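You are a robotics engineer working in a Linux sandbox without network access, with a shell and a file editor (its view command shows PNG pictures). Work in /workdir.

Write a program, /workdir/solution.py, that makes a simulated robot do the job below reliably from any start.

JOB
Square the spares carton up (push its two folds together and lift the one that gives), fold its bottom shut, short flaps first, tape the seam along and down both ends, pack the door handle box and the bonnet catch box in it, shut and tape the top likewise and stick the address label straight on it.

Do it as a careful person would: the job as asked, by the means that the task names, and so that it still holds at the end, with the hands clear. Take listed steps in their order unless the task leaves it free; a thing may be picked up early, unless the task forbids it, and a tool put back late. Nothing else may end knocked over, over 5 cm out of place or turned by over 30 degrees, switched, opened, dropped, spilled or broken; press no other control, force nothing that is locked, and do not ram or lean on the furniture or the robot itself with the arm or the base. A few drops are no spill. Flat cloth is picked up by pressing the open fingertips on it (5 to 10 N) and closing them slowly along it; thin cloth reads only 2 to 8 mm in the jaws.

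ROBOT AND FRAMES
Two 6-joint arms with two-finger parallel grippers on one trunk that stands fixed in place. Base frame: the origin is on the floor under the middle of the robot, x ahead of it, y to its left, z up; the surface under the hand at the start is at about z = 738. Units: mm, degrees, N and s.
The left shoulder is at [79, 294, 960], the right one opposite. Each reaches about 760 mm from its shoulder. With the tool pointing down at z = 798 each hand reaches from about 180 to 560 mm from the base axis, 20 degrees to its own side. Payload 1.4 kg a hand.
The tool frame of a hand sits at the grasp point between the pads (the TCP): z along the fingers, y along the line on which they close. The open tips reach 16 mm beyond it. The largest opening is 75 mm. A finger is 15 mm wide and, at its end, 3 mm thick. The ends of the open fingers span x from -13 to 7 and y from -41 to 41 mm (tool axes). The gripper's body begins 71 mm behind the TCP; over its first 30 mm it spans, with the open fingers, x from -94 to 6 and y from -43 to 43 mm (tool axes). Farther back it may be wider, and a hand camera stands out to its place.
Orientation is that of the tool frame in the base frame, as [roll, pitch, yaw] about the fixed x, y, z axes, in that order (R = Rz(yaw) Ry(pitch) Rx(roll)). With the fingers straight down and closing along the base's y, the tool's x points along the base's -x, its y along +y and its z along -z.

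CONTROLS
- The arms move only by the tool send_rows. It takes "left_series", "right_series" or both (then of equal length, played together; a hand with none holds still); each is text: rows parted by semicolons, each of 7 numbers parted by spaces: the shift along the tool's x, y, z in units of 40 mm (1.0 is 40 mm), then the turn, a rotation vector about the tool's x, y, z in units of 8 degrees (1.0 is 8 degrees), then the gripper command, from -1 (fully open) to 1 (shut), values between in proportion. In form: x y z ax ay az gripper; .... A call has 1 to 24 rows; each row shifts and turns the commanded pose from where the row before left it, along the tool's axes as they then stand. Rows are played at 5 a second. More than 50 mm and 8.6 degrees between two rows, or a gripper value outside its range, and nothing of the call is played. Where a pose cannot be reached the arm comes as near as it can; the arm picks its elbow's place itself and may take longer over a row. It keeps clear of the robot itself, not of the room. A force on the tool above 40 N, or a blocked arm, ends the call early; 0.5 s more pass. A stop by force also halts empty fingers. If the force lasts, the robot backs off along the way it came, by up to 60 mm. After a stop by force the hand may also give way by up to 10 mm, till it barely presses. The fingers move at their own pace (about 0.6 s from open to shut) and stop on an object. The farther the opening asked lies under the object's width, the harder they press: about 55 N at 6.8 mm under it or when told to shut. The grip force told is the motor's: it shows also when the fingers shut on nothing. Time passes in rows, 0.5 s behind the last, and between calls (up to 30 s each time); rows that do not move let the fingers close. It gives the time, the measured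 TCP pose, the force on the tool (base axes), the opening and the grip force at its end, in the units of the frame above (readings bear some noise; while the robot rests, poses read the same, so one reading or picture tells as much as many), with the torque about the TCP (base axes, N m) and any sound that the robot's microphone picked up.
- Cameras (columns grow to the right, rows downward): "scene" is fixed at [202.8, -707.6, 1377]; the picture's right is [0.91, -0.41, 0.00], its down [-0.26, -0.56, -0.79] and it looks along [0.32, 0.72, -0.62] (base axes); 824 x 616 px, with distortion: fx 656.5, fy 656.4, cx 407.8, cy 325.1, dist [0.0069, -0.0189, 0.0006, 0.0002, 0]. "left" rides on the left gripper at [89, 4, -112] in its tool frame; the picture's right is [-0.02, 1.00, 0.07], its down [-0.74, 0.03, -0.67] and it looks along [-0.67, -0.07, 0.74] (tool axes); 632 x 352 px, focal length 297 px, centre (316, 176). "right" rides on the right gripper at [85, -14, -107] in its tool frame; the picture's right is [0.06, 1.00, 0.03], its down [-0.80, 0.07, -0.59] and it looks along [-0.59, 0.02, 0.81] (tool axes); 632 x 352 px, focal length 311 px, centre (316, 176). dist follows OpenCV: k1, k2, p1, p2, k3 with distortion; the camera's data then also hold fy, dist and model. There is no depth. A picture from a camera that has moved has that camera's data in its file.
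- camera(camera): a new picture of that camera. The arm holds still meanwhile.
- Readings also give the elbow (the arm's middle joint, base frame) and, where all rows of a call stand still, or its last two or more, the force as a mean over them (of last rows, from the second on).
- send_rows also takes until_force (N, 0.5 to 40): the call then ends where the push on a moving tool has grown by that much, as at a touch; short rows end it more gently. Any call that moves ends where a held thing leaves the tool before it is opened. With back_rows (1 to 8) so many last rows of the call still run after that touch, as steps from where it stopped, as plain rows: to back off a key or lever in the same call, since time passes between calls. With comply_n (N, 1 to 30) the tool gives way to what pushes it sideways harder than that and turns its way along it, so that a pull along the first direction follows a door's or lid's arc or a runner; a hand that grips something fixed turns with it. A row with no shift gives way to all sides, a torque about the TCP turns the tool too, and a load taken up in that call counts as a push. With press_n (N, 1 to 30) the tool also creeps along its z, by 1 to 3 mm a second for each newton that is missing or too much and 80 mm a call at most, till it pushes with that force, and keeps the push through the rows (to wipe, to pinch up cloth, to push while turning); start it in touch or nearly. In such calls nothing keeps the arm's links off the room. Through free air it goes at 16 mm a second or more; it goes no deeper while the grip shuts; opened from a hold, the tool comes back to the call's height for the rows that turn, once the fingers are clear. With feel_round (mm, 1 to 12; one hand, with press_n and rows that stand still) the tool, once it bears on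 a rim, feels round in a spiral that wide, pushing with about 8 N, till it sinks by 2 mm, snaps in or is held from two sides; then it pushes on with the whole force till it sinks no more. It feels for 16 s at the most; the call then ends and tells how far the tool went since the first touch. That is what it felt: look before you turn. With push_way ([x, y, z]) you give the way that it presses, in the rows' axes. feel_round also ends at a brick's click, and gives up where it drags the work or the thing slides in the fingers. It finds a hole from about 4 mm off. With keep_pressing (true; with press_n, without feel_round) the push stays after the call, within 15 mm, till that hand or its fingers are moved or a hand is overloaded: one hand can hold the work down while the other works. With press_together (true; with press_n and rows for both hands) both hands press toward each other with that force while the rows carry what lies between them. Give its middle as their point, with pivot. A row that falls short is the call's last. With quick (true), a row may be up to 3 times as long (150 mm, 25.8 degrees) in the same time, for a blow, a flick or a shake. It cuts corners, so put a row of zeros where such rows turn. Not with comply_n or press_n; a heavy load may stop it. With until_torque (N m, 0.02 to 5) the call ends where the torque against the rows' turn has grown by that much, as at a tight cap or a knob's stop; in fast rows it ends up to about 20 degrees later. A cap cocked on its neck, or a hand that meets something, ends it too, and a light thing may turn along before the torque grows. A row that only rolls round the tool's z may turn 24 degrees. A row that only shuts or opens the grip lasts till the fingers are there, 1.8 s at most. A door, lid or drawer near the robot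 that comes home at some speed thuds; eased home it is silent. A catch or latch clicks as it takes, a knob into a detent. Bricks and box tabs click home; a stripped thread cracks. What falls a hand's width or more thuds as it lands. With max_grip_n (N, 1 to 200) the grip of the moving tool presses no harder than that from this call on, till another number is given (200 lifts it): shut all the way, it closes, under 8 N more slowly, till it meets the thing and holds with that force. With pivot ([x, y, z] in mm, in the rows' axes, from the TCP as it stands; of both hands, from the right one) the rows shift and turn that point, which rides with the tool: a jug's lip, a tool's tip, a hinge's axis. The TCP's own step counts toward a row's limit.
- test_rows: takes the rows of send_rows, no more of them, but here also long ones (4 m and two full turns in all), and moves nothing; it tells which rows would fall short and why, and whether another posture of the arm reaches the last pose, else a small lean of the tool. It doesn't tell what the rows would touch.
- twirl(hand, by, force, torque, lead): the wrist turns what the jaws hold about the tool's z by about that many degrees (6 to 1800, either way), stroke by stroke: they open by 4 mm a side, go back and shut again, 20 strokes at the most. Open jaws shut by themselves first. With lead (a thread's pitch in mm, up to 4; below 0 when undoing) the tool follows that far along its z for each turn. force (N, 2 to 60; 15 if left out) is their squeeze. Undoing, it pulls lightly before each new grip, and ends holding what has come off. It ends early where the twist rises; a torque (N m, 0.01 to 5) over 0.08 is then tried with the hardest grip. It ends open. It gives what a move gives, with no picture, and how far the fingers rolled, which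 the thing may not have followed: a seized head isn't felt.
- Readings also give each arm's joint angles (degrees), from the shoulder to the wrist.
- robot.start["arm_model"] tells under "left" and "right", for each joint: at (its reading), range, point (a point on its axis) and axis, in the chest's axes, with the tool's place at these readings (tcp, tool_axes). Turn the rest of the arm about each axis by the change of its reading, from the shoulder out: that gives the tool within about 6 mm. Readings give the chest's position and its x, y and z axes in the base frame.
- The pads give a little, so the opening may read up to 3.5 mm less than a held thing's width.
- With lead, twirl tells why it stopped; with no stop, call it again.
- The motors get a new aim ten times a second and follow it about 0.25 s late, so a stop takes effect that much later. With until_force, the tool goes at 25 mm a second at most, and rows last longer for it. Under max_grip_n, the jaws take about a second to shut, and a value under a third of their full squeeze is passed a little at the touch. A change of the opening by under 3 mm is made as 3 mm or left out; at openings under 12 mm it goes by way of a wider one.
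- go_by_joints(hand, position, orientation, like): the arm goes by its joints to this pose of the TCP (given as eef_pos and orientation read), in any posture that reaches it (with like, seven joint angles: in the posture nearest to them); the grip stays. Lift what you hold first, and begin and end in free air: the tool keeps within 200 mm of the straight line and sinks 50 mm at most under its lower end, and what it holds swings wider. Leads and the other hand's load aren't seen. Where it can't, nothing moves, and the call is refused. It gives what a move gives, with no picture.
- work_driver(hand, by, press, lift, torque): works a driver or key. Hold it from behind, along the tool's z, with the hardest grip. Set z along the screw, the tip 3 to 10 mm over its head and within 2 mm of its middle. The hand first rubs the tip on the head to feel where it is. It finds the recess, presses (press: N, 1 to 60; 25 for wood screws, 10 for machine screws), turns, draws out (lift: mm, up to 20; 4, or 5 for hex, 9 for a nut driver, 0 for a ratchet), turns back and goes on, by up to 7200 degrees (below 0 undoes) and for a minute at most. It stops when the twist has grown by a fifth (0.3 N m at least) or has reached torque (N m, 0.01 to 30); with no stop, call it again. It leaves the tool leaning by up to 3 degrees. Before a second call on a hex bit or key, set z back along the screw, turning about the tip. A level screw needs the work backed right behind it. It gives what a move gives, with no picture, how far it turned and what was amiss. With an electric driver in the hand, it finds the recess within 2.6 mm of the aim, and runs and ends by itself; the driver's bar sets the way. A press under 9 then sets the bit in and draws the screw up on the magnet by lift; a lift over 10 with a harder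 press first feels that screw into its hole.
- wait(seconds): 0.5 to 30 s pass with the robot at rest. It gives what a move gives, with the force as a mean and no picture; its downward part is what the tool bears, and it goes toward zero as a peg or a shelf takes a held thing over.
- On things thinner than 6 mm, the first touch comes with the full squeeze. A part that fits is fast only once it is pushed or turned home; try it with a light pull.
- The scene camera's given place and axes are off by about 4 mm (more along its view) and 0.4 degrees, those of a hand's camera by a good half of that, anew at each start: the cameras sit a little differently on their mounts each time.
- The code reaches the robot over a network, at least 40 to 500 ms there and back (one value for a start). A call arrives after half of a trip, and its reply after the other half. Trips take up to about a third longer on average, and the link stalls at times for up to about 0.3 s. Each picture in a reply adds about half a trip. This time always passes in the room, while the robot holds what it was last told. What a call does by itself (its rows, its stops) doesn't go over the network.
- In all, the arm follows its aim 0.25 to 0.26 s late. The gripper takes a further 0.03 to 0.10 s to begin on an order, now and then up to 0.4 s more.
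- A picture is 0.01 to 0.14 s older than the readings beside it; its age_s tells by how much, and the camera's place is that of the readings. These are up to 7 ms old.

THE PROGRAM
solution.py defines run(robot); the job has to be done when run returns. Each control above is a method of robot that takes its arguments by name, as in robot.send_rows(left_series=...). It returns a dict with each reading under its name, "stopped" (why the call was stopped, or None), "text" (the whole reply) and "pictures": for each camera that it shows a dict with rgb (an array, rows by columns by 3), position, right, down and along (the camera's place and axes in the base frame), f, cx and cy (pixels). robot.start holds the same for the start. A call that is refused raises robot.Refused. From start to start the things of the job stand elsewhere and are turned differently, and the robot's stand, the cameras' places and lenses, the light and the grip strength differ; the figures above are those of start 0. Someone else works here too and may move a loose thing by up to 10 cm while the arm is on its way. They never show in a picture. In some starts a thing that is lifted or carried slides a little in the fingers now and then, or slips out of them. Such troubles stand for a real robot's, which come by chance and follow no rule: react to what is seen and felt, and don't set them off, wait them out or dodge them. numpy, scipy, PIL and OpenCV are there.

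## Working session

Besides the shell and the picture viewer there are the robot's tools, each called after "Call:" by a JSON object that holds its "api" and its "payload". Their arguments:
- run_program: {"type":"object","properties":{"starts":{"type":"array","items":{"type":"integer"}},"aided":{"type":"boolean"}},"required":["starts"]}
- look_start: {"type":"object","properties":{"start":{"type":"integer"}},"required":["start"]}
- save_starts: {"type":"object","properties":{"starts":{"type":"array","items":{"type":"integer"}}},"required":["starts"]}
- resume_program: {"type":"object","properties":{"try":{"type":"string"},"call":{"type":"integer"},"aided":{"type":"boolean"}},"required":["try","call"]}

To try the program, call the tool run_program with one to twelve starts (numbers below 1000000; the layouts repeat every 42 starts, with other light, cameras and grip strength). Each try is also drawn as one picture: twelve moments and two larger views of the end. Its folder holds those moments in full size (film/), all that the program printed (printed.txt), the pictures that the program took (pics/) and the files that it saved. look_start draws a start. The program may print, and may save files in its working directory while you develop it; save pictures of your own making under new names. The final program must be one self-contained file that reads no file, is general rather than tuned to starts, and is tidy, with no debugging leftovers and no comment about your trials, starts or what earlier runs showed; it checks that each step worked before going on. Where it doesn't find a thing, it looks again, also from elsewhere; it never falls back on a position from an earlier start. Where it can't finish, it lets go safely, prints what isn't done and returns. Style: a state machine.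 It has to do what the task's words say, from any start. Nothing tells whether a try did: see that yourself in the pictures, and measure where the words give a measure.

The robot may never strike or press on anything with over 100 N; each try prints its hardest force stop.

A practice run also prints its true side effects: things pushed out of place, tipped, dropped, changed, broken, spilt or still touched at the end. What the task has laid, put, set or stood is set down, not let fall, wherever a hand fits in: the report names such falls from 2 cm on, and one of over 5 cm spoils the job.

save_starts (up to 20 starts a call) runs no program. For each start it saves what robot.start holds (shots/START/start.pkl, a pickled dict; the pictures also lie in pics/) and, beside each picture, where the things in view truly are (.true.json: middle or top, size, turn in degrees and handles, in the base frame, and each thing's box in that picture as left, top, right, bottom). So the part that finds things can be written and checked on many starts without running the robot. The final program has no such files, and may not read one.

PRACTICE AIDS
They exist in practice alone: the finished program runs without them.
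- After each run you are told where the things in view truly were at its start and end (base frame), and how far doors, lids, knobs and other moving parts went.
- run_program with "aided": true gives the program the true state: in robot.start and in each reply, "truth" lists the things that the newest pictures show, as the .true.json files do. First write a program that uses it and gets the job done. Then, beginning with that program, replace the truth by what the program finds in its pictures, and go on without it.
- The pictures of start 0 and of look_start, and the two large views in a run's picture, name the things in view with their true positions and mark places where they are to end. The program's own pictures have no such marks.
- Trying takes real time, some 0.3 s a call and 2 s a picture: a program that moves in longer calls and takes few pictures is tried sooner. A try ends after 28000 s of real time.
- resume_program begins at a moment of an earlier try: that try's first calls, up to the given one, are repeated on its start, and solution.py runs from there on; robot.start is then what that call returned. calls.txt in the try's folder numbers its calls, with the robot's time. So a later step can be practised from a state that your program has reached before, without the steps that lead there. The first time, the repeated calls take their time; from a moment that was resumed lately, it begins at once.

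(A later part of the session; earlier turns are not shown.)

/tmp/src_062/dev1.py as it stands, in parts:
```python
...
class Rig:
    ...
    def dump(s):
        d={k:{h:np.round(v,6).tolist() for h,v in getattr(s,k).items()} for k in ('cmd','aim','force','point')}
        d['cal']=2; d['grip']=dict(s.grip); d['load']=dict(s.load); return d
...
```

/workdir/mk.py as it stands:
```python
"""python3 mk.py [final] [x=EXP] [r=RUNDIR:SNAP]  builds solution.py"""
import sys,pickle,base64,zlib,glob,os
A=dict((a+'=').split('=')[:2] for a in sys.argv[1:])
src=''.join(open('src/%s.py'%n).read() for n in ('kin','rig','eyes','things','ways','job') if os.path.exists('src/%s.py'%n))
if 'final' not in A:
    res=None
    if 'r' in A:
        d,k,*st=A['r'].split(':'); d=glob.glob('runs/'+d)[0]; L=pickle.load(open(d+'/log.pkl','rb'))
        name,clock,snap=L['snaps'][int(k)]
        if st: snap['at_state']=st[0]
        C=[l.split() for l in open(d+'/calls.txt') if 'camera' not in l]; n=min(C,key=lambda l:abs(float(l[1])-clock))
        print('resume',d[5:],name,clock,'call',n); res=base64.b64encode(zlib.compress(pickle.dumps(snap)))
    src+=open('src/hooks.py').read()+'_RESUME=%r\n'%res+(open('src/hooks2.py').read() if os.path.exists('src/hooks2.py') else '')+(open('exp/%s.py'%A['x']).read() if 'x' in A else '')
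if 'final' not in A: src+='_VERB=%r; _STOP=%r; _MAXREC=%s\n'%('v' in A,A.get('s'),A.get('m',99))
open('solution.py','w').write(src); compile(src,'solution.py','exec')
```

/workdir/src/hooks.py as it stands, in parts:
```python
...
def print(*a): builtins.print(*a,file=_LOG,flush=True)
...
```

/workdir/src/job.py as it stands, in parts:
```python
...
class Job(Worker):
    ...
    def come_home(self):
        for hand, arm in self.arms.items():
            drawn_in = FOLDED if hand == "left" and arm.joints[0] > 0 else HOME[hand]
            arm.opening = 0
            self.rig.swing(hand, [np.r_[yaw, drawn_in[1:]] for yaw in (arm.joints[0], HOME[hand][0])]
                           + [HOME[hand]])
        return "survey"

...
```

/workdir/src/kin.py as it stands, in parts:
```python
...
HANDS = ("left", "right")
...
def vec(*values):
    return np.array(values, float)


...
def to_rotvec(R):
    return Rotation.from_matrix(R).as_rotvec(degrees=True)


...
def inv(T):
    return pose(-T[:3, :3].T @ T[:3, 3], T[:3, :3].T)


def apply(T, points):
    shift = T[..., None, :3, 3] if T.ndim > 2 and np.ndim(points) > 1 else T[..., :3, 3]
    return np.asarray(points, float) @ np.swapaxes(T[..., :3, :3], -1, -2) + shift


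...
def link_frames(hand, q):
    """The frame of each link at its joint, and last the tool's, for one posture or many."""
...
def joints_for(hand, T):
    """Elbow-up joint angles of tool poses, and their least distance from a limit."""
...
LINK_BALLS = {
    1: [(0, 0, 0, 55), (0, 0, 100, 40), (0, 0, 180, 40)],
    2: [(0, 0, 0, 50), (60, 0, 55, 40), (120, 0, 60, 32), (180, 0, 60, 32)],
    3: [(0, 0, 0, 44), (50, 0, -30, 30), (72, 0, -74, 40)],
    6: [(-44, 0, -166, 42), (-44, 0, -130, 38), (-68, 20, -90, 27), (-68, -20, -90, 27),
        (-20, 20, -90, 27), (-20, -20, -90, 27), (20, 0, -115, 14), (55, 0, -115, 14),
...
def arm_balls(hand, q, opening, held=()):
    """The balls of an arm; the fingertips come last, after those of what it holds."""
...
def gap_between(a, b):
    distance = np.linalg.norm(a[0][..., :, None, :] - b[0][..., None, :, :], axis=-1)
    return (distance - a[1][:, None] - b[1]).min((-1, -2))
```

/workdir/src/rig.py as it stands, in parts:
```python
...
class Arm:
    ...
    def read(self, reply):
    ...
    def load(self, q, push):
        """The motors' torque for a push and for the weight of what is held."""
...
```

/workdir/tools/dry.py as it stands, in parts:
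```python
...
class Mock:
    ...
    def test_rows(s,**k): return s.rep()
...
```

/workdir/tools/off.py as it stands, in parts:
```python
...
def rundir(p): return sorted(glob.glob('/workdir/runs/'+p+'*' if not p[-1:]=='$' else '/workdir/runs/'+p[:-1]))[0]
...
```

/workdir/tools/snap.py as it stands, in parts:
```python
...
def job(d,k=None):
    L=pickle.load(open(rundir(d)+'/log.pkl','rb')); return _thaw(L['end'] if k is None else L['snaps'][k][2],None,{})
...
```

```bash
cd /workdir && cat > /tmp/a.py <<'E'
exec(open('/workdir/tools/snap.py').read())
np.set_printoptions(precision=0,suppress=True,linewidth=170)
L=pickle.load(open(rundir('064_start12$')+'/log.pkl','rb'))
for n,kw,r in L['calls']:
    if 364<r.get('clock',0)<372: print(r['clock'],[(t['pivot'],t['axis']) for t in r['truth'] if 'left wall' in t['name']])
for d,k,spans in (('064_start5$',13,((860,869),(1031,1041),(1236,1244),(1579,1588))),('064_start22$',36,((1911,1921),))):
    J=job(d,k); L=pickle.load(open(rundir(d)+'/log.pkl','rb'))
    for t0,t1 in spans:
      for n,kw,r in L['calls']:
        if t0<=r.get('clock',0)<=t1 and n=='send_rows':
            for a in J.arms.values(): a.read(r)
            B=[arm_balls(h,a.read_joints,a.width) for h,a in J.arms.items()]
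            D=np.linalg.norm(B[0][0][:,None]-B[1][0],axis=-1)-B[0][1][:,None]-B[1][1]; i,j=np.unravel_index(D.argmin(),D.shape)
            print(r['clock'],[(h[0],kw[h+'_series'].count(';')+1) for h in HANDS if h+'_series' in kw],'gap %.0f'%D.min(),i,j,*[a.read_joints for a in J.arms.values()],'OUT' if 'out of reach' in r['text'] else '',r.get('heard') or '')
      print()
E
python3 /tmp/a.py
```

```text
364.5 [([483.0, 36.0, 906.0], [-0.31, 0.03, 0.95])]
365.5 [([484.0, 21.0, 905.0], [-0.26, -0.04, 0.96])]
367.1 [([481.0, 22.0, 905.0], [-0.27, -0.04, 0.96])]
369.9 [([333.0, -7.0, 935.0], [-0.88, -0.1, 0.47])]
370.9 [([333.0, -7.0, 935.0], [-0.88, -0.1, 0.47])]
860.8 [('r', 2)] gap 57 3 19 [-31.  47.  69.  28. -57.   7.] [ 87.   3. 124. -11. -59. -26.]  rip
862.4 [('r', 4)] gap 55 3 20 [-31.  47.  69.  28. -57.   7.] [ 80.  -6. 125.  -4. -47. -18.]  snap
863.8 [('r', 3)] gap 72 3 20 [-31.  47.  69.  28. -57.   7.] [ 72. -12. 125.   1. -37. -13.]  
865.1 [('r', 3)] gap 78 4 20 [-31.  47.  69.  28. -57.   7.] [ 64. -16. 124.   3. -26.  -8.]  
868.2 [('r', 14)] gap 54 3 26 [-31.  47.  69.  28. -57.   7.] [ 83.  -4. 106.  17. -48. -13.] OUT 

1031.1 [('r', 2)] gap 54 2 20 [-31.  48.  67.  30. -57.   8.] [ 87.   4. 124. -12. -59. -26.]  
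1032.6 [('r', 4)] gap 52 3 20 [-31.  49.  67.  30. -57.   8.] [ 79.  -5. 124.  -3. -48. -17.]  snap
1034.0 [('r', 3)] gap 68 3 20 [-31.  48.  67.  30. -57.   8.] [ 73. -11. 124.   1. -38. -12.]  
1035.3 [('r', 3)] gap 77 4 20 [-31.  48.  67.  30. -57.   8.] [ 64. -16. 124.   3. -27.  -8.]  
1038.9 [('r', 14)] gap 46 3 30 [-31.  48.  67.  30. -58.   8.] [ 85.  -1.  99.  24. -52. -12.]  
1040.4 [('l', 12)] gap 46 3 30 [-31.  49.  66.  30. -58.   8.] [ 85.  -1.  99.  24. -51. -12.] OUT 

1237.3 [('r', 4)] gap 52 3 20 [-31.  48.  67.  30. -57.   8.] [ 79.  -6. 125.  -4. -47. -18.]  snap
1238.6 [('r', 3)] gap 69 3 20 [-31.  48.  67.  30. -57.   8.] [ 73. -12. 125.  -1. -38. -13.]  
1240.0 [('r', 3)] gap 77 4 20 [-31.  48.  67.  30. -57.   8.] [ 64. -16. 124.   2. -27.  -8.]  
1243.3 [('r', 14)] gap 50 3 26 [-31.  48.  67.  30. -57.   8.] [ 84.  -2. 104.  20. -49. -12.] OUT 

1580.0 [('r', 4)] gap 55 3 20 [-31.  48.  67.  29. -57.   7.] [ 79.  -6. 125.  -4. -47. -18.]  snap
1581.4 [('r', 3)] gap 72 3 20 [-31.  48.  67.  29. -57.   7.] [ 72. -12. 125.   1. -37. -13.]  
1582.7 [('r', 3)] gap 81 4 20 [-31.  49.  67.  29. -57.   7.] [ 64. -17. 125.   3. -27.  -8.]  
1586.2 [('r', 14)] gap 47 3 30 [-31.  48.  67.  29. -57.   7.] [ 85.  -2. 100.  22. -51. -13.]  
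1587.6 [('l', 12)] gap 47 3 30 [-31.  48.  67.  29. -58.   8.] [ 85.  -2. 100.  22. -51. -13.] OUT 

1912.0 [('r', 2)] gap 62 2 19 [-33.  56.  69.  19. -57.   9.] [ 85.  13. 133. -29. -58. -33.]  snap, rip
1913.6 [('r', 4)] gap 59 3 19 [-33.  56.  69.  19. -57.   9.] [ 77.   1. 135. -20. -45. -25.]  snap
1915.0 [('r', 3)] gap 63 3 20 [-33.  56.  69.  19. -57.   9.] [ 71.  -6. 137. -15. -37. -19.]  
1916.4 [('r', 3)] gap 68 4 20 [-33.  56.  69.  19. -57.   9.] [ 63. -11. 137. -14. -26. -14.]  
1920.1 [('r', 14)] gap 38 3 20 [-33.  56.  69.  19. -57.   9.] [ 83.  -2. 117.   6. -51. -19.] OUT 
```

```bash
cd /workdir && cat > exp/x3.py <<'E'
def _main(job):
    job.come_home(); rs=np.random.RandomState(1); out=[]; A=job.arms
    def rnd(h):
        while True:
            q=rs.uniform((-70,-25,50,-40,-70,-100),(20,70,140,80,70,100)); q[0]*=1 if h=='left' else -1.3
            T=link_frames(h,q)[-1]
            if T[2,3]>830 and T[0,3]>200 and abs(T[1,3])<300 and T[2,2]<0.1 and np.abs(joints_for(h,T)[0]-q).max()<1: return q
    def gap(a,b): return gap_between(arm_balls('left',a,0),arm_balls('right',b,0))
    while len(out)<260:
        ql,qr=rnd('left'),rnd('right'); mover=HANDS[len(out)%2]; q=dict(left=ql,right=qr)
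        if not -20<gap(ql,qr)<0: continue
        d=np.zeros(6); d[0]=1 if mover=='left' else -1
        Q={h:np.array([q[h]+d*k*(h==mover) for k in (70,50,*np.arange(20,-1,-1)*1.1)]) for h in HANDS}
        if gap(Q['left'][:3],Q['right'][:3]).min()<70: continue
        S={}
        for h in HANDS:
            c=A[h].command; rows=[]
            for T in link_frames(h,Q[h])[-1]:
                D=inv(c)@T; c=T; rows.append(' '.join('%.4f'%x for x in [*D[:3,3]/40,*to_rotvec(D[:3,:3])/8,1]))
            S[h+'_series']=';'.join(rows)
        try: out.append((Q,job.rig.robot.test_rows(**S)['text']))
        except Exception as e: out.append((Q,'REF '+str(e)))
    pickle.dump(out,open('probe.pkl','wb'))
E
python3 mk.py x=x3
```

```text
(no output)
```

Call:
{"api": "run_program", "payload": {"starts": [13]}}

```text
start 13: the program ran to its end; ended at 46 s after 262 calls; force stops 0; side effects: none; picture: runs/066_start13/film.png
truly, at the start (base frame, mm): spares carton middle [394.0, -155.0, 740.0], turned -100.0 degrees; door handle box middle [347.0, 103.0, 755.0], turned -130.0 degrees; spares carton inside top [350.0, -148.0, 817.0], turned -100.0 degrees; bonnet catch box middle [358.0, 258.0, 756.0], turned 29.0 degrees; address label middle [545.0, 205.0, 814.0], turned -101.0 degrees; spares carton left bottom flap middle [316.0, -111.0, 747.0], turned to 0.0 degrees (shut 90.0, open 0.0); spares carton front bottom flap middle [307.0, -140.0, 740.0], turned to 0.0 degrees (shut 90.0, open 0.0); label feeder middle [571.0, 199.0, 776.0], turned -101.0 degrees; spares carton left wall middle [399.0, -126.0, 747.0], turned to 2.0 degrees (shut 90.0, open 0.0); spares carton back bottom flap middle [281.0, -288.0, 749.0], turned to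 0.0 degrees (shut 90.0, open 0.0); spares carton right bottom flap middle [280.0, -318.0, 743.0], turned to -0.0 degrees (shut 90.0, open 0.0); spares carton back wall middle [368.0, -303.0, 749.0], turned to 178.0 degrees (shut 90.0, open 0.0); spares carton left top flap middle [483.0, -140.0, 747.0], turned to 0.0 degrees (shut 90.0, open 0.0); spares carton front top flap middle [482.0, -171.0, 740.0], turned to 0.0 degrees (shut 90.0, open 0.0); spares carton right wall middle [363.0, -333.0, 743.0], turned to 2.0 degrees (shut 90.0, open 0.0); spares carton back top flap middle [456.0, -318.0, 749.0], turned to 0.0 degrees (shut 90.0, open 0.0)
truly, at the end (base frame, mm): spares carton middle [394.0, -155.0, 740.0], turned -100.0 degrees; door handle box middle [347.0, 103.0, 755.0], turned -130.0 degrees; spares carton inside top [350.0, -148.0, 817.0], turned -100.0 degrees; bonnet catch box middle [358.0, 258.0, 756.0], turned 29.0 degrees; address label middle [545.0, 205.0, 814.0], turned -101.0 degrees; spares carton back bottom flap middle [281.0, -288.0, 749.0], turned to 0.0 degrees (shut 90.0, open 0.0); spares carton front bottom flap middle [307.0, -140.0, 740.0], turned to 0.0 degrees (shut 90.0, open 0.0); spares carton left bottom flap middle [316.0, -111.0, 747.0], turned to 0.0 degrees (shut 90.0, open 0.0); spares carton right bottom flap middle [280.0, -318.0, 743.0], turned to -0.0 degrees (shut 90.0, open 0.0); spares carton back wall middle [368.0, -303.0, 749.0], turned to 178.0 degrees (shut 90.0, open 0.0); spares carton left wall middle [399.0, -126.0, 747.0], turned to 2.0 degrees (shut 90.0, open 0.0); spares carton right wall middle [363.0, -333.0, 743.0], turned to 2.0 degrees (shut 90.0, open 0.0); spares carton back top flap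 middle [456.0, -318.0, 749.0], turned to 0.0 degrees (shut 90.0, open 0.0); spares carton left top flap middle [483.0, -140.0, 747.0], turned to 0.0 degrees (shut 90.0, open 0.0); spares carton front top flap middle [482.0, -171.0, 740.0], turned to 0.0 degrees (shut 90.0, open 0.0); spares carton right top flap middle [447.0, -347.0, 743.0], turned to -0.0 degrees (shut 90.0, open 0.0)
truly, parts that move: spares carton left bottom flap turns from 90 (shut) to 0 (open) degrees: 0 at the start, 0 to 0 on the way, 0 at the end; spares carton front bottom flap turns from 90 (shut) to 0 (open) degrees: 0 at the start, 0 to 0 on the way, 0 at the end; spares carton left wall turns from 90 (shut) to 0 (open) degrees: 2 at the start, 2 to 2 on the way, 2 at the end; spares carton back bottom flap turns from 90 (shut) to 0 (open) degrees: 0 at the start, 0 to 0 on the way, 0 at the end; spares carton right bottom flap turns from 90 (shut) to 0 (open) degrees: -0 at the start, -0 to -0 on the way, -0 at the end; spares carton back wall turns from 90 (shut) to 0 (open) degrees: 178 at the start, 178 to 178 on the way, 178 at the end; spares carton left top flap turns from 90 (shut) to 0 (open) degrees: 0 at the start, 0 to 0 on the way, 0 at the end; spares carton front top flap turns from 90 (shut) to 0 (open) degrees: 0 at the start, 0 to 0 on the way, 0 at the end
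```

```bash
cd /workdir; cat > /tmp/a.py <<'E'
exec(open('/workdir/src/kin.py').read())
import pickle,re
np.set_printoptions(precision=0,suppress=True,linewidth=170)
P=pickle.load(open('/workdir/runs/066_start13/probe.pkl','rb'))
for Q,t in P[:4]: print(t[:330]); print('--')
D=[]
for Q,t in P:
    m=[int(x) for x in re.findall(r'rows? (\d+)[^;]*?other arm',t)]
    g=gap_between(arm_balls('left',Q['left'],0),arm_balls('right',Q['right'],0))
    D.append((min(m) if m else -1, g[min(m)-1] if m else g[-1]))
print(np.array(D)[:40].T)
E
python3 /tmp/a.py
```

```text
left hand would fall short: row 1, 22, 23 (row 1: joint 4 at its end (1 is at the shoulder); short by 362.0 mm and 73.0 degrees; another posture of the arm reaches the last pose)
--
right hand would fall short: row 21, 22, 23 (row 21: the arm would meet the other arm; short by 10.0 mm and 1.0 degrees; another posture of the arm reaches the last pose)
--
left hand would fall short: row 22, 23 (row 22: the arm would meet the other arm; short by 11.0 mm and 1.0 degrees; another posture of the arm reaches the last pose)
--
right hand would fall short: row 20, 21, 22, 23 (row 20: the arm would meet the other arm; short by 9.0 mm and 1.0 degrees; another posture of the arm reaches the last pose)
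--
[[ -1.  21.  22.  20.  23.  -1.  -1.  22.  -1.  21.  17.  -1.  22.  21.  -1.  22.  -1.  -1.  -1.  22.  21.  21.  21.  23.  -1.  23.  17.  22.  -1.  -1.  -1.  -1.  21.
   -1.  -1.  -1.  -1.  21.  -1.  -1.]
 [-18.  -1.   1.  -4.  -8.  -5.  -5. -15.  -1.  -3.  36. -12.  -1.   6. -17.  -2.  -3.  -1.  -5.   3.  -5.   6. -35. -12.  -7.  -3.  -8.  -3. -17.  -2. -20.  -8.   7.
  -16. -10.  -7.  -8.  -5.  -6.  -7.]]
```

```bash
cd /workdir && cat > /tmp/a.py <<'E'
exec(open('/workdir/src/kin.py').read())
import pickle,re
np.set_printoptions(precision=0,suppress=True,linewidth=170)
P=pickle.load(open('/workdir/runs/066_start13/probe.pkl','rb'))
D=[];F=[]
def near(ql,qr):
    B=[arm_balls('left',ql,0),arm_balls('right',qr,0)]
    d=np.linalg.norm(B[0][0][:,None]-B[1][0],axis=-1)-B[0][1][:,None]-B[1][1]; i,j=np.unravel_index(d.argmin(),d.shape); return round(d.min()),int(i),int(j)
for Q,t in P:
    m=[int(x) for x in re.findall(r'\(row (\d+): the arm would meet the other arm',t)]
    if m and min(m)>3: k=min(m)-1; D.append((near(Q['left'][k],Q['right'][k]),Q['left'][k],Q['right'][k])); F.append((Q['left'][k-1],Q['right'][k-1]))
    elif 'short' not in t: F.append((Q['left'][-1],Q['right'][-1]))
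print(len(D),len(F)); D.sort(key=lambda d:-d[0][0]); print([d[0] for d in D])
pickle.dump((D,F),open('/tmp/pr.pkl','wb'))
E
python3 /tmp/a.py
```

```text
120 231
[(44, 4, 20), (39, 3, 12), (36, 4, 9), (30, 13, 4), (28, 4, 15), (28, 18, 4), (23, 4, 28), (20, 4, 14), (15, 8, 18), (13, 6, 12), (11, 10, 29), (11, 7, 30), (9, 13, 7), (9, 12, 7), (9, 5, 30), (8, 29, 7), (8, 6, 29), (8, 7, 24), (8, 29, 7), (8, 29, 5), (8, 7, 19), (7, 7, 30), (7, 7, 12), (7, 7, 28), (7, 30, 7), (7, 9, 26), (6, 30, 5), (6, 22, 6), (6, 30, 5), (6, 30, 7), (5, 5, 9), (5, 10, 4), (5, 4, 10), (5, 22, 7), (4, 29, 10), (4, 29, 5), (3, 9, 30), (3, 9, 30), (3, 8, 29), (3, 5, 29), (3, 7, 25), (2, 29, 6), (2, 27, 7), (1, 10, 19), (1, 9, 29), (1, 13, 4), (1, 29, 9), (1, 29, 7), (0, 8, 30), (0, 10, 15), (-1, 29, 7), (-1, 23, 9), (-1, 5, 9), (-1, 12, 9), (-1, 7, 27), (-2, 20, 10), (-2, 8, 30), (-2, 18, 12), (-2, 7, 18), (-2, 19, 9), (-2, 19, 8), (-3, 9, 7), (-3, 27, 9), (-3, 20, 10), (-3, 19, 9), (-3, 29, 9), (-3, 13, 7), (-3, 9, 25), (-3, 4, 9), (-3, 9, 20), (-4, 29, 10), (-4, 30, 8), (-4, 5, 9), (-4, 13, 9), (-4, 30, 9), (-5, 9, 29), (-5, 10, 8), (-5, 18, 6), (-6, 23, 9), (-6, 27, 9), (-7, 14, 9), (-7, 29, 13), (-7, 9, 29), (-8, 18, 5), (-8, 13, 9), (-8, 18, 18), (-8, 20, 10), (-8, 9, 20), (-8, 9, 12), (-9, 20, 9), (-9, 9, 29), (-9, 9, 29), (-9, 12, 28), (-10, 18, 7), (-10, 30, 9), (-10, 18, 9), (-11, 9, 6), (-11, 13, 10), (-11, 10, 30), (-11, 11, 20), (-11, 20, 9), (-12, 9, 10), (-12, 10, 9), (-12, 15, 9), (-13, 5, 18), (-13, 15, 21), (-13, 18, 6), (-13, 10, 9), (-14, 9, 29), (-14, 9, 9), (-14, 9, 7), (-15, 4, 18), (-17, 13, 9), (-17, 9, 9), (-17, 9, 9), (-19, 9, 10), (-19, 9, 12), (-23, 9, 18), (-35, 18, 15), (-35, 9, 18)]
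```

```bash
cd /workdir && cat > /tmp/a.py <<'E'
exec(open('/workdir/src/kin.py').read())
import pickle,re
D,F=pickle.load(open('/tmp/pr.pkl','rb'))
def near(ql,qr,w=0):
    B=[arm_balls('left',ql,0),arm_balls('right',qr,w)]
    d=np.linalg.norm(B[0][0][:,None]-B[1][0],axis=-1)-B[0][1][:,None]-B[1][1]; i,j=np.unravel_index(d.argmin(),d.shape); return round(d.min()),int(i),int(j)
for r in (45,50):
  LINK_BALLS[2]=[(0,0,0,50),(60,0,55,40),(55,0,13,r),(120,0,36,r+7),(180,0,46,r+2)]
  print(sorted([near(*d[1:]) for d in D])[::-1][:14]); print([near(*d[1:]) for d in D[:8]])
  for a,b in (((-31,47,69,28,-57,7),(83,-4,106,17,-48,-13)),((-31,49,66,30,-58,8),(85,-1,99,24,-51,-12)),((-33,56,69,19,-57,9),(83,-2,117,6,-51,-19)),((-31,49,67,30,-57,8),(79,-5,124,-3,-48,-17)),((-31,49,67,30,-57,8),(87,4,124,-12,-59,-26))): print(near(vec(*a),vec(*b),22))
E
python3 /tmp/a.py; grep -n "LINK_BALLS\|arm_balls" src/eyes.py src/things.py
```

```text
[(44, 4, 21), (39, 5, 13), (30, 14, 4), (28, 19, 4), (23, 4, 29), (20, 4, 15), (19, 6, 28), (18, 6, 13), (15, 9, 19), (11, 11, 30), (11, 8, 31), (9, 14, 8), (8, 30, 8), (8, 30, 8)]
[(44, 4, 21), (39, 5, 13), (18, 6, 13), (30, 14, 4), (19, 6, 28), (28, 19, 4), (23, 4, 29), (20, 4, 15)]
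(48, 5, 31)
(46, 5, 31)
(41, 3, 21)
(51, 3, 21)
(55, 3, 20)
[(42, 6, 30), (34, 5, 13), (30, 14, 4), (28, 19, 4), (23, 4, 29), (19, 6, 25), (15, 9, 19), (14, 6, 28), (13, 6, 13), (11, 11, 30), (11, 8, 31), (9, 14, 8), (8, 30, 8), (8, 30, 8)]
[(42, 6, 30), (34, 5, 13), (13, 6, 13), (30, 14, 4), (14, 6, 28), (28, 19, 4), (23, 4, 29), (19, 6, 25)]
(43, 5, 31)
(41, 5, 31)
(41, 3, 21)
(51, 3, 21)
(55, 3, 20)
src/eyes.py:63:            centres, radii = arm_balls(hand, q, self.widths[hand], self.held[hand])
```

```bash
cd /workdir && cat > /tmp/a.py <<'E'
exec(open('/workdir/src/kin.py').read())
import pickle,re
np.set_printoptions(precision=0,suppress=True,linewidth=170)
D,F=pickle.load(open('/tmp/pr.pkl','rb'))
def show(ql,qr,w=0,tag=''):
    Q=[ql,qr]; B=[arm_balls('left',ql,0),arm_balls('right',qr,w)]
    d=np.linalg.norm(B[0][0][:,None]-B[1][0],axis=-1)-B[0][1][:,None]-B[1][1]; i,j=np.unravel_index(d.argmin(),d.shape)
    a=int(j<i)
    if min(i,j)>6 or (tag and d.min()>45): return
    k=max(i,j); print(tag,round(d.min()),min(i,j),k,HANDS[a],apply(inv(link_frames(HANDS[a],Q[a])[2]),B[1-a][0][k]),B[1-a][1][k])
for d in D: show(*d[1:])
for a,b in (((-31,47,69,28,-57,7),(83,-4,106,17,-48,-13)),((-31,49,66,30,-58,8),(85,-1,99,24,-51,-12)),((-33,56,69,19,-57,9),(83,-2,117,6,-51,-19)),((-31,49,67,30,-57,8),(79,-5,124,-3,-48,-17)),((-31,49,67,30,-57,8),(87,4,124,-12,-59,-26))): show(vec(*a),vec(*b),22)
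E
python3 /tmp/a.py
```

```text
 44 4 20 left [ 44. -92.  81.] 13.0
 39 3 12 left [  36. -109.   16.] 27.0
 36 4 9 left [  37. -113.   70.] 40.0
 30 4 13 right [ 82. -27. 146.] 27.0
 28 4 15 left [ 83. -92.  46.] 27.0
 28 4 18 right [11. 69. 91.] 24.0
 23 4 28 left [ 79.  41. 113.] 11.0
 20 4 14 left [ 64. -87.  57.] 27.0
 13 6 12 left [178. -63.  26.] 27.0
 9 5 30 left [ 97. -37.  72.] 5.0
 8 6 29 left [189. -37.  38.] 5.0
 8 5 29 right [144.  27.  87.] 5.0
 6 5 30 right [116.  36.  37.] 5.0
 6 6 22 right [155.  43.  47.] 14.0
 6 5 30 right [110.  29.  91.] 5.0
 5 5 9 left [136. -72.  81.] 40.0
 5 4 10 right [ 80. -56. 119.] 42.0
 5 4 10 left [ 47. -52. 123.] 42.0
 4 5 29 right [130.  39.  69.] 5.0
 3 5 29 left [129. -35.  43.] 5.0
 2 6 29 right [193.  21.  90.] 5.0
 1 4 13 right [ 84.  44. 100.] 27.0
 -1 5 9 left [133. -69.  73.] 40.0
 -3 4 9 left [ 66. -64.  97.] 40.0
 -4 5 9 left [111. -67.  58.] 40.0
 -5 6 18 right [191.  12. 109.] 24.0
 -8 5 18 right [107.  18. 103.] 24.0
 -11 6 9 right [199.  56.  46.] 40.0
 -13 5 18 left [127.  -6. 102.] 24.0
 -13 6 18 right [187.  36.  38.] 24.0
 -15 4 18 left [ 67. -39.  84.] 24.0
 52 3 20 left [ -26. -107.   33.] 13.0
 46 3 30 left [ 40. -93.  -3.] 5.0
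 41 3 20 left [-30. -99.  -9.] 13.0
 51 3 20 left [  22. -111.  -12.] 13.0
 55 3 19 left [  -1. -110.  -42.] 13.0
```

```bash
cd /workdir && sed -n 1,235p src/things.py
```

```text
# ---------------------------------------------------------------- the things of the job
# A thing is drawn as a list of parts, each the corners of a convex solid and its colour. It
# is found by changing its values till that drawing fits the pictures best.

CUBE = np.array(list(itertools.product((-1, 1), repeat=3)))


def slab(low, high):
    return np.where(CUBE < 0, vec(*low), vec(*high))


def drum(x, y, radius, low, high):
    return np.array([(x + radius * cos(a), y + radius * sin(a), z)
                     for a in range(0, 360, 15) for z in (low, high)])


class Thing:
    """Something that stands on the bench; its frame lies on the bench top."""

    name, size = "", (0, 0, 0)
    sure = 0.5                              # the likeness from which it counts as found
    weight, squeeze = 0, 200                # N
    lift, stand_off = 60, 140               # how high it is carried; how far aside it is looked at from
    balance = point = vec(0, 0, 20)         # its centre of gravity, and where it bears on the work

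    def __init__(self):
        self.x, self.y, self.z, self.yaw = 450.0, -200.0, 740.0, 0.0

    @property
    def frame(self):
        return level(self.x, self.y, self.z, self.yaw)

    @property
    def middle(self):
        return apply(self.frame, Z * self.size[2] / 2)

    def put(self, frame):
        self.x, self.y, self.z, self.yaw = *frame[:3, 3], heading(frame[:3, 0])

    def blocks(self):
        x, y, z = self.size
        return [block(self.frame, (-x / 2, -y / 2, 0), (x / 2, y / 2, z))]

    def balls(self):
        """Balls that fill the thing, in its frame."""
        x, y, z = self.size
        return np.array([(a, 0, z / 2, 0.55 * y) for a in np.linspace(0.4 * y - x / 2, x / 2 - 0.4 * y, 4)])

    def parts(self):
        raise NotImplementedError

    def sketch(self):
        """The parts by which it is told from above."""
        return self.parts()

    def support(self, views):
        """The sum of what the pictures show under the drawing, and the area of it in view."""
        frame = self.frame
        parts = [(apply(frame, corners), colour) for corners, colour in self.parts()]
        colours = sorted({colour for _, colour in parts})
        total = area = 0
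        for view in views:
            pixels = [view.pixels(corners) for corners, _ in parts]
            low, high = [np.clip(end, 0, view.free.shape[::-1]).astype(int)
                         for end in (np.vstack(pixels).min(0), np.vstack(pixels).max(0) + 2)]
            if np.any(high <= low) or min(view.depths(c).min() for c, _ in parts) < 10:
                continue
            window = np.s_[low[1]:high[1], low[0]:high[0]]
            drawing = np.zeros((high - low)[::-1], np.uint8)
            for corners, (_, colour) in zip(pixels, parts):
                paint(drawing, corners - low, colours.index(colour) + 1)
            for number, colour in enumerate(colours, 1):
                total += view.shows[colour][window][drawing == number].sum() / 100
            area += np.count_nonzero(drawing * view.free[window])
        return total, area

    def likeness(self, views):
        total, area = self.support(views)
        return total / (area + 100)

    def clearest(self, views, count=10):
        return sorted(views, key=lambda view: -self.support([view])[0])[:count]

    def refine(self, views, **steps):
        """Fits the named values, beginning with steps of the given sizes."""
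        def misfit(values):
            vars(self).update(zip(steps, values * sizes))
            return -self.support(views)[0]

        sizes = vec(*steps.values())
        values = np.array([getattr(self, name) for name in steps]) / sizes
        for scale in (1, -0.6, 0.3):
            simplex = values + scale * np.eye(len(steps) + 1)[:, 1:]
            values = minimize(misfit, values, method="Nelder-Mead", options={
                "initial_simplex": simplex, "xatol": 0.03, "fatol": np.inf}).x
        misfit(values)

    def fit(self, views):
        self.refine(views, x=6, y=6, yaw=4)

    def follow(self, views, bench, reach, others):
        """Finds the thing at or within reach of its last place, and tells whether it is sure."""
        here, elsewhere = copy.copy(self), copy.copy(self)
        here.fit(views)
        if here.likeness(views) < 0.85:
            elsewhere.search(views, reach, others)
            elsewhere.put(bench.at(elsewhere.x, elsewhere.y, elsewhere.yaw))
            elsewhere.fit(views)
            if elsewhere.support(views)[0] > 1.05 * max(here.support(views)[0], 0):
                here = elsewhere
        found = here.likeness(here.clearest(views, 2)) > self.sure
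        if found:
            vars(self).update(vars(here))
        return found

    def search(self, views, reach, others=()):
        """Tries every place within reach of the last one, and every turn, in a view from above."""
        grid = np.moveaxis(np.mgrid[-reach:reach:5.0, -reach:reach:5.0, :1][..., 0], 0, -1)
        grid += self.frame[:3, 3]
        parts, charts = self.sketch(), []
        for corners, colour in parts:
            points = grid + Z * corners[:, 2].max()
            charts.append(sum(view.sample(view.shows[colour], points) / 100 for view in views)
                          / (0.3 + sum(view.sample(view.free, points) for view in views)))
        taken = gaps_to_blocks((grid + Z * 15, 8), others) < 0
        best = -np.inf
        for yaw in range(0, 360, 6):
            drawing, score = np.zeros((101, 101), np.uint8), -9.0 * taken
            for number, (corners, _) in enumerate(parts, 1):
                paint(drawing, (corners @ rot(Z, yaw).T)[:, 1::-1] / 5 + 50, number)
            for number, chart in enumerate(charts, 1):
                part = np.float32(drawing == number)
                rim = cv2.dilate(part, np.ones((7, 7))) - part
                score += cv2.filter2D(chart, -1, part / part.sum() - 0.7 * rim / rim.sum(),
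                                      borderType=cv2.BORDER_CONSTANT)
            if score.max() > best:
                best = score.max()
                self.put(level(*grid.reshape(-1, 3)[score.argmax()], yaw))


class SmallBox(Thing):
    """A coloured box with a white band along its top."""

    sure, weight, squeeze = 0.15, 1.5, 20

    def __init__(self, name, colour, length, proportions, lane):
        super().__init__()
        self.name, self.colour, self.length, self.proportions = name, colour, length, proportions
        self.lane = lane                    # the side of the carton on which it is packed

    @property
    def size(self):
        return self.length * vec(1, *self.proportions)

    @property
    def girth(self):
        return self.size[1]

    def parts(self):
        return [(slab((-.5, -.5, 0), (.5, .5, 1)) * self.size, "some " + self.colour),
                (slab((-.48, -.42, 1), (.48, -.02, 1)) * self.size, "any")]

    def search(self, views, reach, others=()):
        def merit(frame):
            self.put(frame)
            return self.support(views)[0]

        super().search(views, reach, others)
        self.put(max([self.frame @ level(x, y, 0, yaw) for x in (-15, 0, 15)
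                      for y in range(-49, 50, 7) for yaw in (0, 180)], key=merit))


class Feeder(Thing):
    """The feeder with the label, whose free end points along -y."""

    name, size, sure = "address label", (120, 118, 75), 0.35
    label_end, loaded = vec(0, -83, 75), True

    def blocks(self):
        return super().blocks() + [block(self.frame, (-38, -83, 0), (38, 0, 75))] * self.loaded

    def parts(self):
        return [(slab((-59, -51, 0), (59, 58, 73)), "dark"),
                (slab((-38, -83, 75), (38, 31, 75)), "pale")]


class Label(Thing):
    """The address label where it lies on the carton."""

    name = "label"

    def parts(self):
        return [(slab((-65, -42, 0), (65, 42, 0)), "card"), (slab((-57, -38, 0), (57, 38, 0)), "no card")]


class Leaflet(Thing):
    """A printed board that leans back; it is found from the places of spots on it."""

    name, size = "leaflet", (420, 193, 265)
    board = pose((0, -96, 0), rot(X, 60))

    def __init__(self, spots, bench):
        super().__init__()
        heights = spots[:, 2] - np.c_[spots[:, :2], np.ones(len(spots))] @ bench.plane
        raised = (heights > 25) & (heights < 280) & (gaps_to_blocks((spots, 15), bench.beyond()) > 0)
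        spots, heights, most = spots[raised], heights[raised], 0
        for yaw in range(-180, 0):
            along, depth, _ = (spots @ rot(Z, yaw)).T
            depth = depth - heights * cos(60) / sin(60) + 96
            agree = np.abs(depth - depth[:, None]) < 6
            if agree.sum(1).max(initial=0) > most:
                on = agree[agree.sum(1).argmax()]
                middle = np.percentile(along[on], (1, 99)).mean() + 6, depth[on].mean(), 0
                self.put(bench.at(*(rot(Z, yaw) @ middle)[:2], yaw))
                most = on.sum()
        if most < 30:
            raise Trouble("the leaflet was not found")

    def parts(self):
        return [(apply(self.board, slab((-210, 0, 0), (210, 305, 0))), "pale")]

    def blocks(self):
        return [block(self.frame @ self.board, (-215, 0, -20), (215, 310, 5)),
                block(self.frame, (-215, -80, 0), (215, 100, 40))]


class Gun(Thing):
    """The tape gun on its side: x runs along the handle to the nose, the roll lies toward y."""

    name, size, sure = "tape gun", (307, 125, 58), 0.4
    weight, balance, point, girth = 4.5, vec(10, 0, 29), vec(141, -50, 29), 22
    lift, stand_off = 25, 30
```

```bash
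cd /workdir && sed -n 235,487p src/things.py; sed -n 1,100p src/eyes.py
```

```text
    def parts(self):
        return [(slab((-153, -27, 18), (-33, -7, 42)), "bluish"), (drum(26, 7, 54, 5, 53), "card"),
                (drum(26, 7, 38, 54, 54), "any"), (drum(26, 7, 36, 54, 54), "bluish")]

    def blocks(self):
        return [block(self.frame, (-154, -28, 0), (0, -6, 44)), block(self.frame, (-30, -48, 0), (82, 62, 58)),
                block(self.frame, (82, -63, 0), (154, 20, 58))]

    def balls(self):
        return np.array([(26 + 30 * cos(a), 7 + 30 * sin(a), 29, 30) for a in range(0, 360, 60)]
                        + [(141, -50, 15, 15), (141, -50, 43, 15), (110, -15, 29, 29)]
                        + [(x, -17, 29, 17) for x in (-60, -100, -140)])


class HeldGun(Gun):
    """The gun in a hand; it may have slid along its handle, or swung between the pads."""

    def __init__(self, tool, grip):
        super().__init__()
        self.tool, self.first_grip, self.slid, self.swung = tool, grip, 0.0, 0.0

    @property
    def grip(self):
        return pose(self.slid * X) @ self.first_grip @ pose(R=rot(Y, self.swung))

    @property
    def frame(self):
        return self.tool @ inv(self.grip)

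    def parts(self):
        return [(slab((100, -50, -5), (175, -50, 63)), "no tape"),
                (np.vstack([drum(141, -50, 10, 5, 53), drum(110, -40, 12, 5, 53)]), "some tape")]

    def sight(self, view):
        """Fits both values to a view along the seam, and tells whether the roller was seen."""
        def merit(name, value):
            setattr(self, name, value)
            return self.support([view])[0]

        for _ in range(2):
            self.swung = max(np.arange(-20, 20, 0.3), key=partial(merit, "swung"))
            self.slid = max(np.arange(-35, 35.0), key=partial(merit, "slid"))
        return self.support([view])[0] > 100


SIDES = ("right", "back", "left", "front")
CARD, FLAP = 3.4, 76.5


class Carton(Thing):
    """A tube of 210 by 150 mm inside, with x along its length. Lying, its top points along y.
    Standing, each side names the angle by which its upper flap is folded in."""

    name, sure = "carton", 0.7

    def __init__(self):
        super().__init__()
        self.lying, self.skew, self.lower = True, 2.0, 0
        self.right = self.back = self.left = self.front = 0.0

    @classmethod
    def standing(cls, frame, lower):
        carton = cls()
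        carton.lying, carton.skew, carton.lower = False, 90.0, lower
        carton.put(frame)
        return carton

    @property
    def tube(self):
        """The frame in the middle of the tube, with z toward the end that is worked on."""
        if self.lying:
            return self.frame @ pose(Z * (CARD + 75 * sin(self.skew)), rot(X, 90))
        return self.frame @ pose(Z * self.waist)

    @property
    def waist(self):
        """The height of its middle when it stands: on its bottom, or on its open flaps."""
        return 54.5 if self.lower else 127

    @property
    def middle(self):
        return self.tube[:3, 3]

    @property
    def top(self):
        return self.tube @ pose(54 * Z)

    def walls(self):
        """For each side, in the tube's frame: the hinge of its flap (x along it, y outward,
        z up), half its length and half its height."""
        across, out = vec(cos(self.skew), sin(self.skew), 0), vec(sin(self.skew), -cos(self.skew), 0)
        places = [(105 * X, out, 75, 46.7), (75 * across, Y, 105, 50.6)]
        places += [(-middle, -outward, *sizes) for middle, outward, *sizes in places]
        return {side: (level(*middle[:2], height, heading(outward) - 90), length, height)
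                for side, (middle, outward, length, height) in zip(SIDES, places)}

    def hinge(self, side):
        return self.tube @ self.walls()[side][0]

    def panels(self, tube):
        """The blocks of the upper flap, the wall and the lower flap of each side."""
        panels = []
        for side, (hinge, length, height) in self.walls().items():
            hinge, flap = tube @ hinge, ((2.5 - length, 0, 0), (length - 2.5, CARD, FLAP))
            under = pose(-2 * height * Z, rot(Y, 180) @ rot(X, self.lower))
            panels += [block(hinge @ pose(R=rot(X, getattr(self, side))), *flap),
                       block(hinge, (-length, 0, -2 * height), (length, CARD, 0)),
                       block(hinge @ under, *flap)]
        return panels

    def blocks(self):
        return self.panels(self.tube)

    def parts(self):
        return [(apply(frame, CUBE * half), "card")
                for frame, half in self.panels(inv(self.frame) @ self.tube)]

    def sketch(self):
        if self.skew < 20:
            return [(slab((-180, -126, 0), (180, 126, 10)), "card"),
                    (slab((25, -6, 12), (125, 20, 12)), "ink")]
        return [(slab((-108, -78, 0), (108, 78, 100)), "card")]

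    def edge_support(self, views, side):
        """How well the pictures show the edges of a flap where other panels do not hide them."""
        panels = self.blocks()
        frame, half = panels.pop(3 * SIDES.index(side))
        ends = [((-1, 1), (1, 1), 16), ((-1, -.4), (-1, 1), 5), ((1, -.4), (1, 1), 5)]
        rim = [np.linspace((a[0], y, a[1]), (b[0], y, b[1]), n) for a, b, n in ends for y in (-1, 1)]
        points = apply(frame, np.vstack(rim) * half)
        along = np.vstack([np.gradient(line, axis=0) for line in rim]) @ frame[:3, :3].T
        frames, halves = np.array([inv(f) for f, _ in panels]), np.array([[h] for _, h in panels])
        total = 0
        for view in views:
            start = apply(frames, points)
            sight = apply(frames, view.place[None, :3, 3]) - start + 1e-9
            near, far = np.sort([(-halves - start) / sight, (halves - start) / sight], 0)
            hidden = np.any(np.maximum(near.max(-1), 0.01) < far.min(-1), 0)
            x, y = unit(view.pixels(points + along) - view.pixels(points) + 1e-9).T
            across, down = view.sample(view.slopes, points[None])[0].T
            edge = np.clip((np.abs(across * y - down * x) - np.abs(across * x + down * y)) / 0.07, 0, 1)
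            total += (edge - 0.25) @ (view.sample(view.free, points[None])[0] * ~hidden)
        return total

    def read_flaps(self, views):
        for side in SIDES:
            angles, merits = np.arange(-18.0, 115, 3), []
            for angle in angles:
                setattr(self, side, angle)
                merits.append(self.support(views)[0] / 60 + self.edge_support(views, side))
            setattr(self, side, angles[np.argmax(merits)])

    def set_flaps(self, upper, lower):
        vars(self).update(dict.fromkeys(SIDES, upper), lower=lower)

    def contains(self, thing):
        return np.all(np.abs(apply(inv(self.frame), thing.middle)[:2]) < (105, 75))

    def tape_contrast(self, views):
        """Down the left end, along the top and down the right end: by how much the colour of the
        seam differs from that of the card on both sides; NaN where no picture shows it."""
        faces = [(pose((-109, 0, -26), rot(Y, -90)), 16), (np.eye(4), 96), (pose((109, 0, -26), rot(Y, 90)), 16)]
        contrasts = []
        for face, half in faces:
            face, contrast = self.top @ face, vec(np.nan)
            grid = apply(face, [[(x, y + dy, 0) for y in (-43, 0, 43) for dy in range(-9, 10, 3)]
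                                for x in range(-half, half + 1, 8)])
            for view in views:
                if unit(view.place[:3, 3] - face[:3, 3]) @ face[:3, 2] > 0.3:
                    strips = np.log(view.sample(view.rgb, grid).reshape(-1, 3, 7, 3).mean(2) + 8)
                    strips[view.sample(view.free, grid).reshape(-1, 3, 7).min(2) < 0.99] = np.nan
                    contrast = np.fmax(contrast, np.fmin(*np.linalg.norm(np.diff(strips, axis=1), axis=2).T))
            contrasts.append(contrast)
        return contrasts

    def open_to(self, skew):
        """Opens the lying tube about its lower wall."""
        self.put(self.frame @ pose(75 * (cos(skew) - cos(self.skew)) * X))
        self.skew = skew

    def search(self, views, reach, others=()):
        yaw = self.yaw
        super().search(views, reach, others)
        if self.skew >= 20:
            self.yaw = yaw

    def fit(self, views):
        def merit(skew):
            self.open_to(skew)
            return self.support(views)[0]

        if self.lying:
            self.open_to(max((2.0, 30.0, 55.0, 85.0), key=merit))
        self.refine(views, x=15, y=15, yaw=6)
        if self.skew >= 20:
            for _ in range(2):
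                self.read_flaps(views)
                self.refine(views, x=5, y=5, yaw=3, skew=4)


class Bench:
    """The bench of 1100 by 800 mm. Its frame lies at the front corner by the side wall, with x
    toward the back wall."""

    def __init__(self, views, z):
        self.plane = vec(0, 0, z)
        grid = np.moveaxis(np.mgrid[-1400:1400:4.0, -1400:1400:4.0, z:z + 0.5][..., 0], 0, -1)
        total, count = 0, 1
        for view in views:
            seen = cv2.erode(view.sample(view.free, grid), np.ones((3, 3)))[..., None] > 0.99
            shade = view.sample(np.log(view.rgb.mean(2) + 18), grid)
            total, count = total + seen * np.dstack(np.gradient(shade)), count + seen
        best = -np.inf
        for yaw in range(-65, 30):
            turn = cv2.getRotationMatrix2D((350, 350), -yaw, 1)
            inward, sideways = np.moveaxis(
                cv2.warpAffine(total / count, turn, (700, 700)) @ rot(Z, yaw)[:2, :2], -1, 0)
            front, back = [np.cumsum(np.clip((sign * inward - 2 * abs(sideways)) / 0.1, 0, 1), 1)
                           for sign in (1, -1)]
            side = np.cumsum(np.clip((abs(sideways) - 2 * abs(inward)) / 0.05, 0, 1), 0)
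            front, back, side = [cv2.dilate(edge, np.ones((3, 3))) + edge for edge in (
                front[:, 275:] - front[:, :-275], back[:, 275:] - back[:, :-275],
                side[200:] - side[:-200])]
            score = front[:-200] + back[200:] + side[:, 275:] + side[:, :-275]
            if score.max() > best:
                best, (i, j) = score.max(), np.unravel_index(score.argmax(), score.shape)
                self.frame = level(*rot(Z, yaw) @ grid[i, j + 275], yaw)

    def level_with(self, things):
        """Lays the top through the feet of some things."""
        feet = np.array([thing.frame[:3, 3] for thing in things])
        spread = feet - feet.mean(0)
        slope = np.linalg.solve(spread[:, :2].T @ spread[:, :2] + 150 ** 2 * np.eye(2),
                                spread[:, :2].T @ spread[:, 2])
        self.plane = np.r_[slope, feet.mean(0) @ np.r_[-slope, 1]]

    def at(self, x, y, yaw=0):
        return level(x, y, self.plane @ (x, y, 1), yaw)

    def places(self, xs, ys, yaws):
        return np.array([self.at(*place) for place in itertools.product(xs, ys, yaws)])

    def beyond(self):
        """Blocks that fill the room around the top."""
        return [block(self.frame, (x - 2000, y - 2000, -500), (x + 2000, y + 2000, 500))
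                for x, y in ((-2000, 0), (2800, 0), (0, 2000), (0, -3100))]

    def blocks(self):
        top = pose(Z * self.plane[2], axes(np.r_[-self.plane[:2], 1], X))
        return [block(top, (-500, -1500, -700), (1500, 1500, 0)),
                block(self.frame, (60, -10, -700), (900, 200, 1500)),
                block(self.frame, (790, -2000, -700), (1000, 200, 1500))]


# ---------------------------------------------------------------- cameras

CAMERAS = HANDS + ("scene",)
LOOKING_YAWS = {"left": (-72, 15), "right": (-120, 72)}
FINGER_OUTLINE = np.array([(9, -3, 20), (9, 6, 20), (-14, -3, 19), (-14, 6, 19), (9, 28, -52),
                           (9, 28, -66), (9, -3, -66), (-60, -3, -33), (-94, -3, -42)], float)
PALM_OUTLINE = np.array([(8, y, z) for y in (-66, 66) for z in (-56, -90)], float)
TRUNK_OUTLINES = [np.mgrid[-110:170:8j, -440:440:23j, 825:865:2j].reshape(3, -1).T,
                  np.mgrid[-100:10:2j, -50:50:2j, 865:1700:20j].reshape(3, -1).T]


def small_move(values):
    return pose(values[:3], from_rotvec(values[3:]))


def paint(image, corners, value=1):
    """Fills the convex hull of some pixel positions."""
    hull = cv2.convexHull(np.rint(np.clip(corners, -4000, 4000) * 16).astype(np.int32))
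    cv2.fillConvexPoly(image, hull, value, cv2.LINE_8, 4)


class View:
    """A picture without distortion, and how the arms were read when it was taken."""

    def __init__(self, camera, picture, arms):
        self.camera, self.rgb = camera, np.ascontiguousarray(picture["rgb"], np.uint8)
        self.lens = np.array([[picture["f"], 0, picture["cx"] - 0.5],
                              [0, picture.get("fy", picture["f"]), picture["cy"] - 0.5], [0, 0, 1]])
        if "dist" in picture:
            self.rgb = cv2.undistort(self.rgb, self.lens, np.array(picture["dist"], float))
        self.given = pose(picture["position"], axes(picture["along"], picture["right"]))
        self.place = self.given
        if camera in arms:
            self.given = inv(arms[camera].reading) @ self.given
        self.joints = {hand: arm.read_joints for hand, arm in arms.items()}
        self.widths = {hand: arm.width for hand, arm in arms.items()}
        self.held = {hand: arm.held for hand, arm in arms.items()}

    def depths(self, points):
        return (points - self.place[:3, 3]) @ self.place[:3, 2]

    def pixels(self, points):
        seen = (points - self.place[:3, 3]) @ self.place[:3, :3]
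        return seen[..., :2] / np.maximum(seen[..., 2:], 5) @ self.lens[:2, :2] + self.lens[:2, 2]

    def robot_mask(self, offsets):
        """Where the robot's own parts may cover the picture."""
        mask = np.zeros(self.rgb.shape[:2], np.uint8)
        for points in TRUNK_OUTLINES:
            ahead = points[self.depths(points) > 20]
            if len(ahead):
                paint(mask, self.pixels(ahead))
        for hand in HANDS:
            q = self.joints[hand] + offsets[hand]
            if hand == self.camera:
                tool = link_frames(hand, q)[-1]
                finger = FINGER_OUTLINE + Y * self.widths[hand] / 2
                for outline in (finger, finger * (1, -1, 1), PALM_OUTLINE):
                    paint(mask, self.pixels(apply(tool, outline)))
                continue
            centres, radii = arm_balls(hand, q, self.widths[hand], self.held[hand])
            for centre, radius in [*zip(centres, radii), (BASE[hand], 60)]:
                depth = self.depths(centre)
                if depth > 2 * radius:
                    size = (1.2 * radius + 5) * self.lens[0, 0] / depth
                    cv2.circle(mask, self.pixels(centre).astype(int).tolist(), int(size), 1, -1)
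        return mask > 0

    def tints(self):
        """Brightness, and the logarithms of red over green and of green over blue."""
        rgb = cv2.GaussianBlur(self.rgb.astype(np.float32), (0, 0), 0.7) + 8
        return rgb.mean(2), -np.diff(np.log(rgb))

    def develop(self, calibration, cast):
        """Places the picture in the room and rates each pixel, from -100 to 100, by colours."""
        self.place = calibration.place_of(self)
        self.free = ~self.robot_mask(calibration.offsets) & self.rgb.any(2)
        bright, tints = self.tints()
        red, yellow = np.moveaxis(tints - cast, -1, 0)
        lit = np.clip((bright - 22) / 12, 0, 1)
        shade = np.log(bright + 10)
        total, share = [cv2.blur(np.float32(image * self.free), (41, 41)) for image in (shade, 1)]
        dark = (total / np.maximum(share, 1e-3) - shade) / 0.2
        redness = lit * (red - 0.8 * np.maximum(yellow, 0)) / 0.1 - 2.4
        brown, blue = lit * (0.5 * red + 0.87 * yellow), lit * (-0.8 * red - 0.6 * yellow)
        amounts = {"card": np.minimum(brown / 0.065 - 2, -redness),
                   "tape": np.minimum(brown / 0.08 - 6.5, -redness),
                   "red": redness, "blue": blue / 0.1 - 2.2, "bluish": blue / 0.04 - 3.5,
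                   "ink": lit * np.minimum(yellow - 0.1, 0.15 * yellow - red) / 0.04,
                   "dark": dark, "pale": -dark, "any": 0}
        amounts |= {"some " + name: np.maximum(amounts[name], -0.25)
                    for name in ("red", "blue", "tape")}
        amounts |= {"no card": -amounts["card"], "no tape": np.minimum(-amounts["tape"], 0)}
        self.shows = {name: np.int8(100 * np.clip(amount, -1, 1) * self.free)
                      for name, amount in amounts.items()}
        self.slopes = np.dstack(np.gradient(shade)[::-1]) * self.free[..., None]

    def without(self, things):
```

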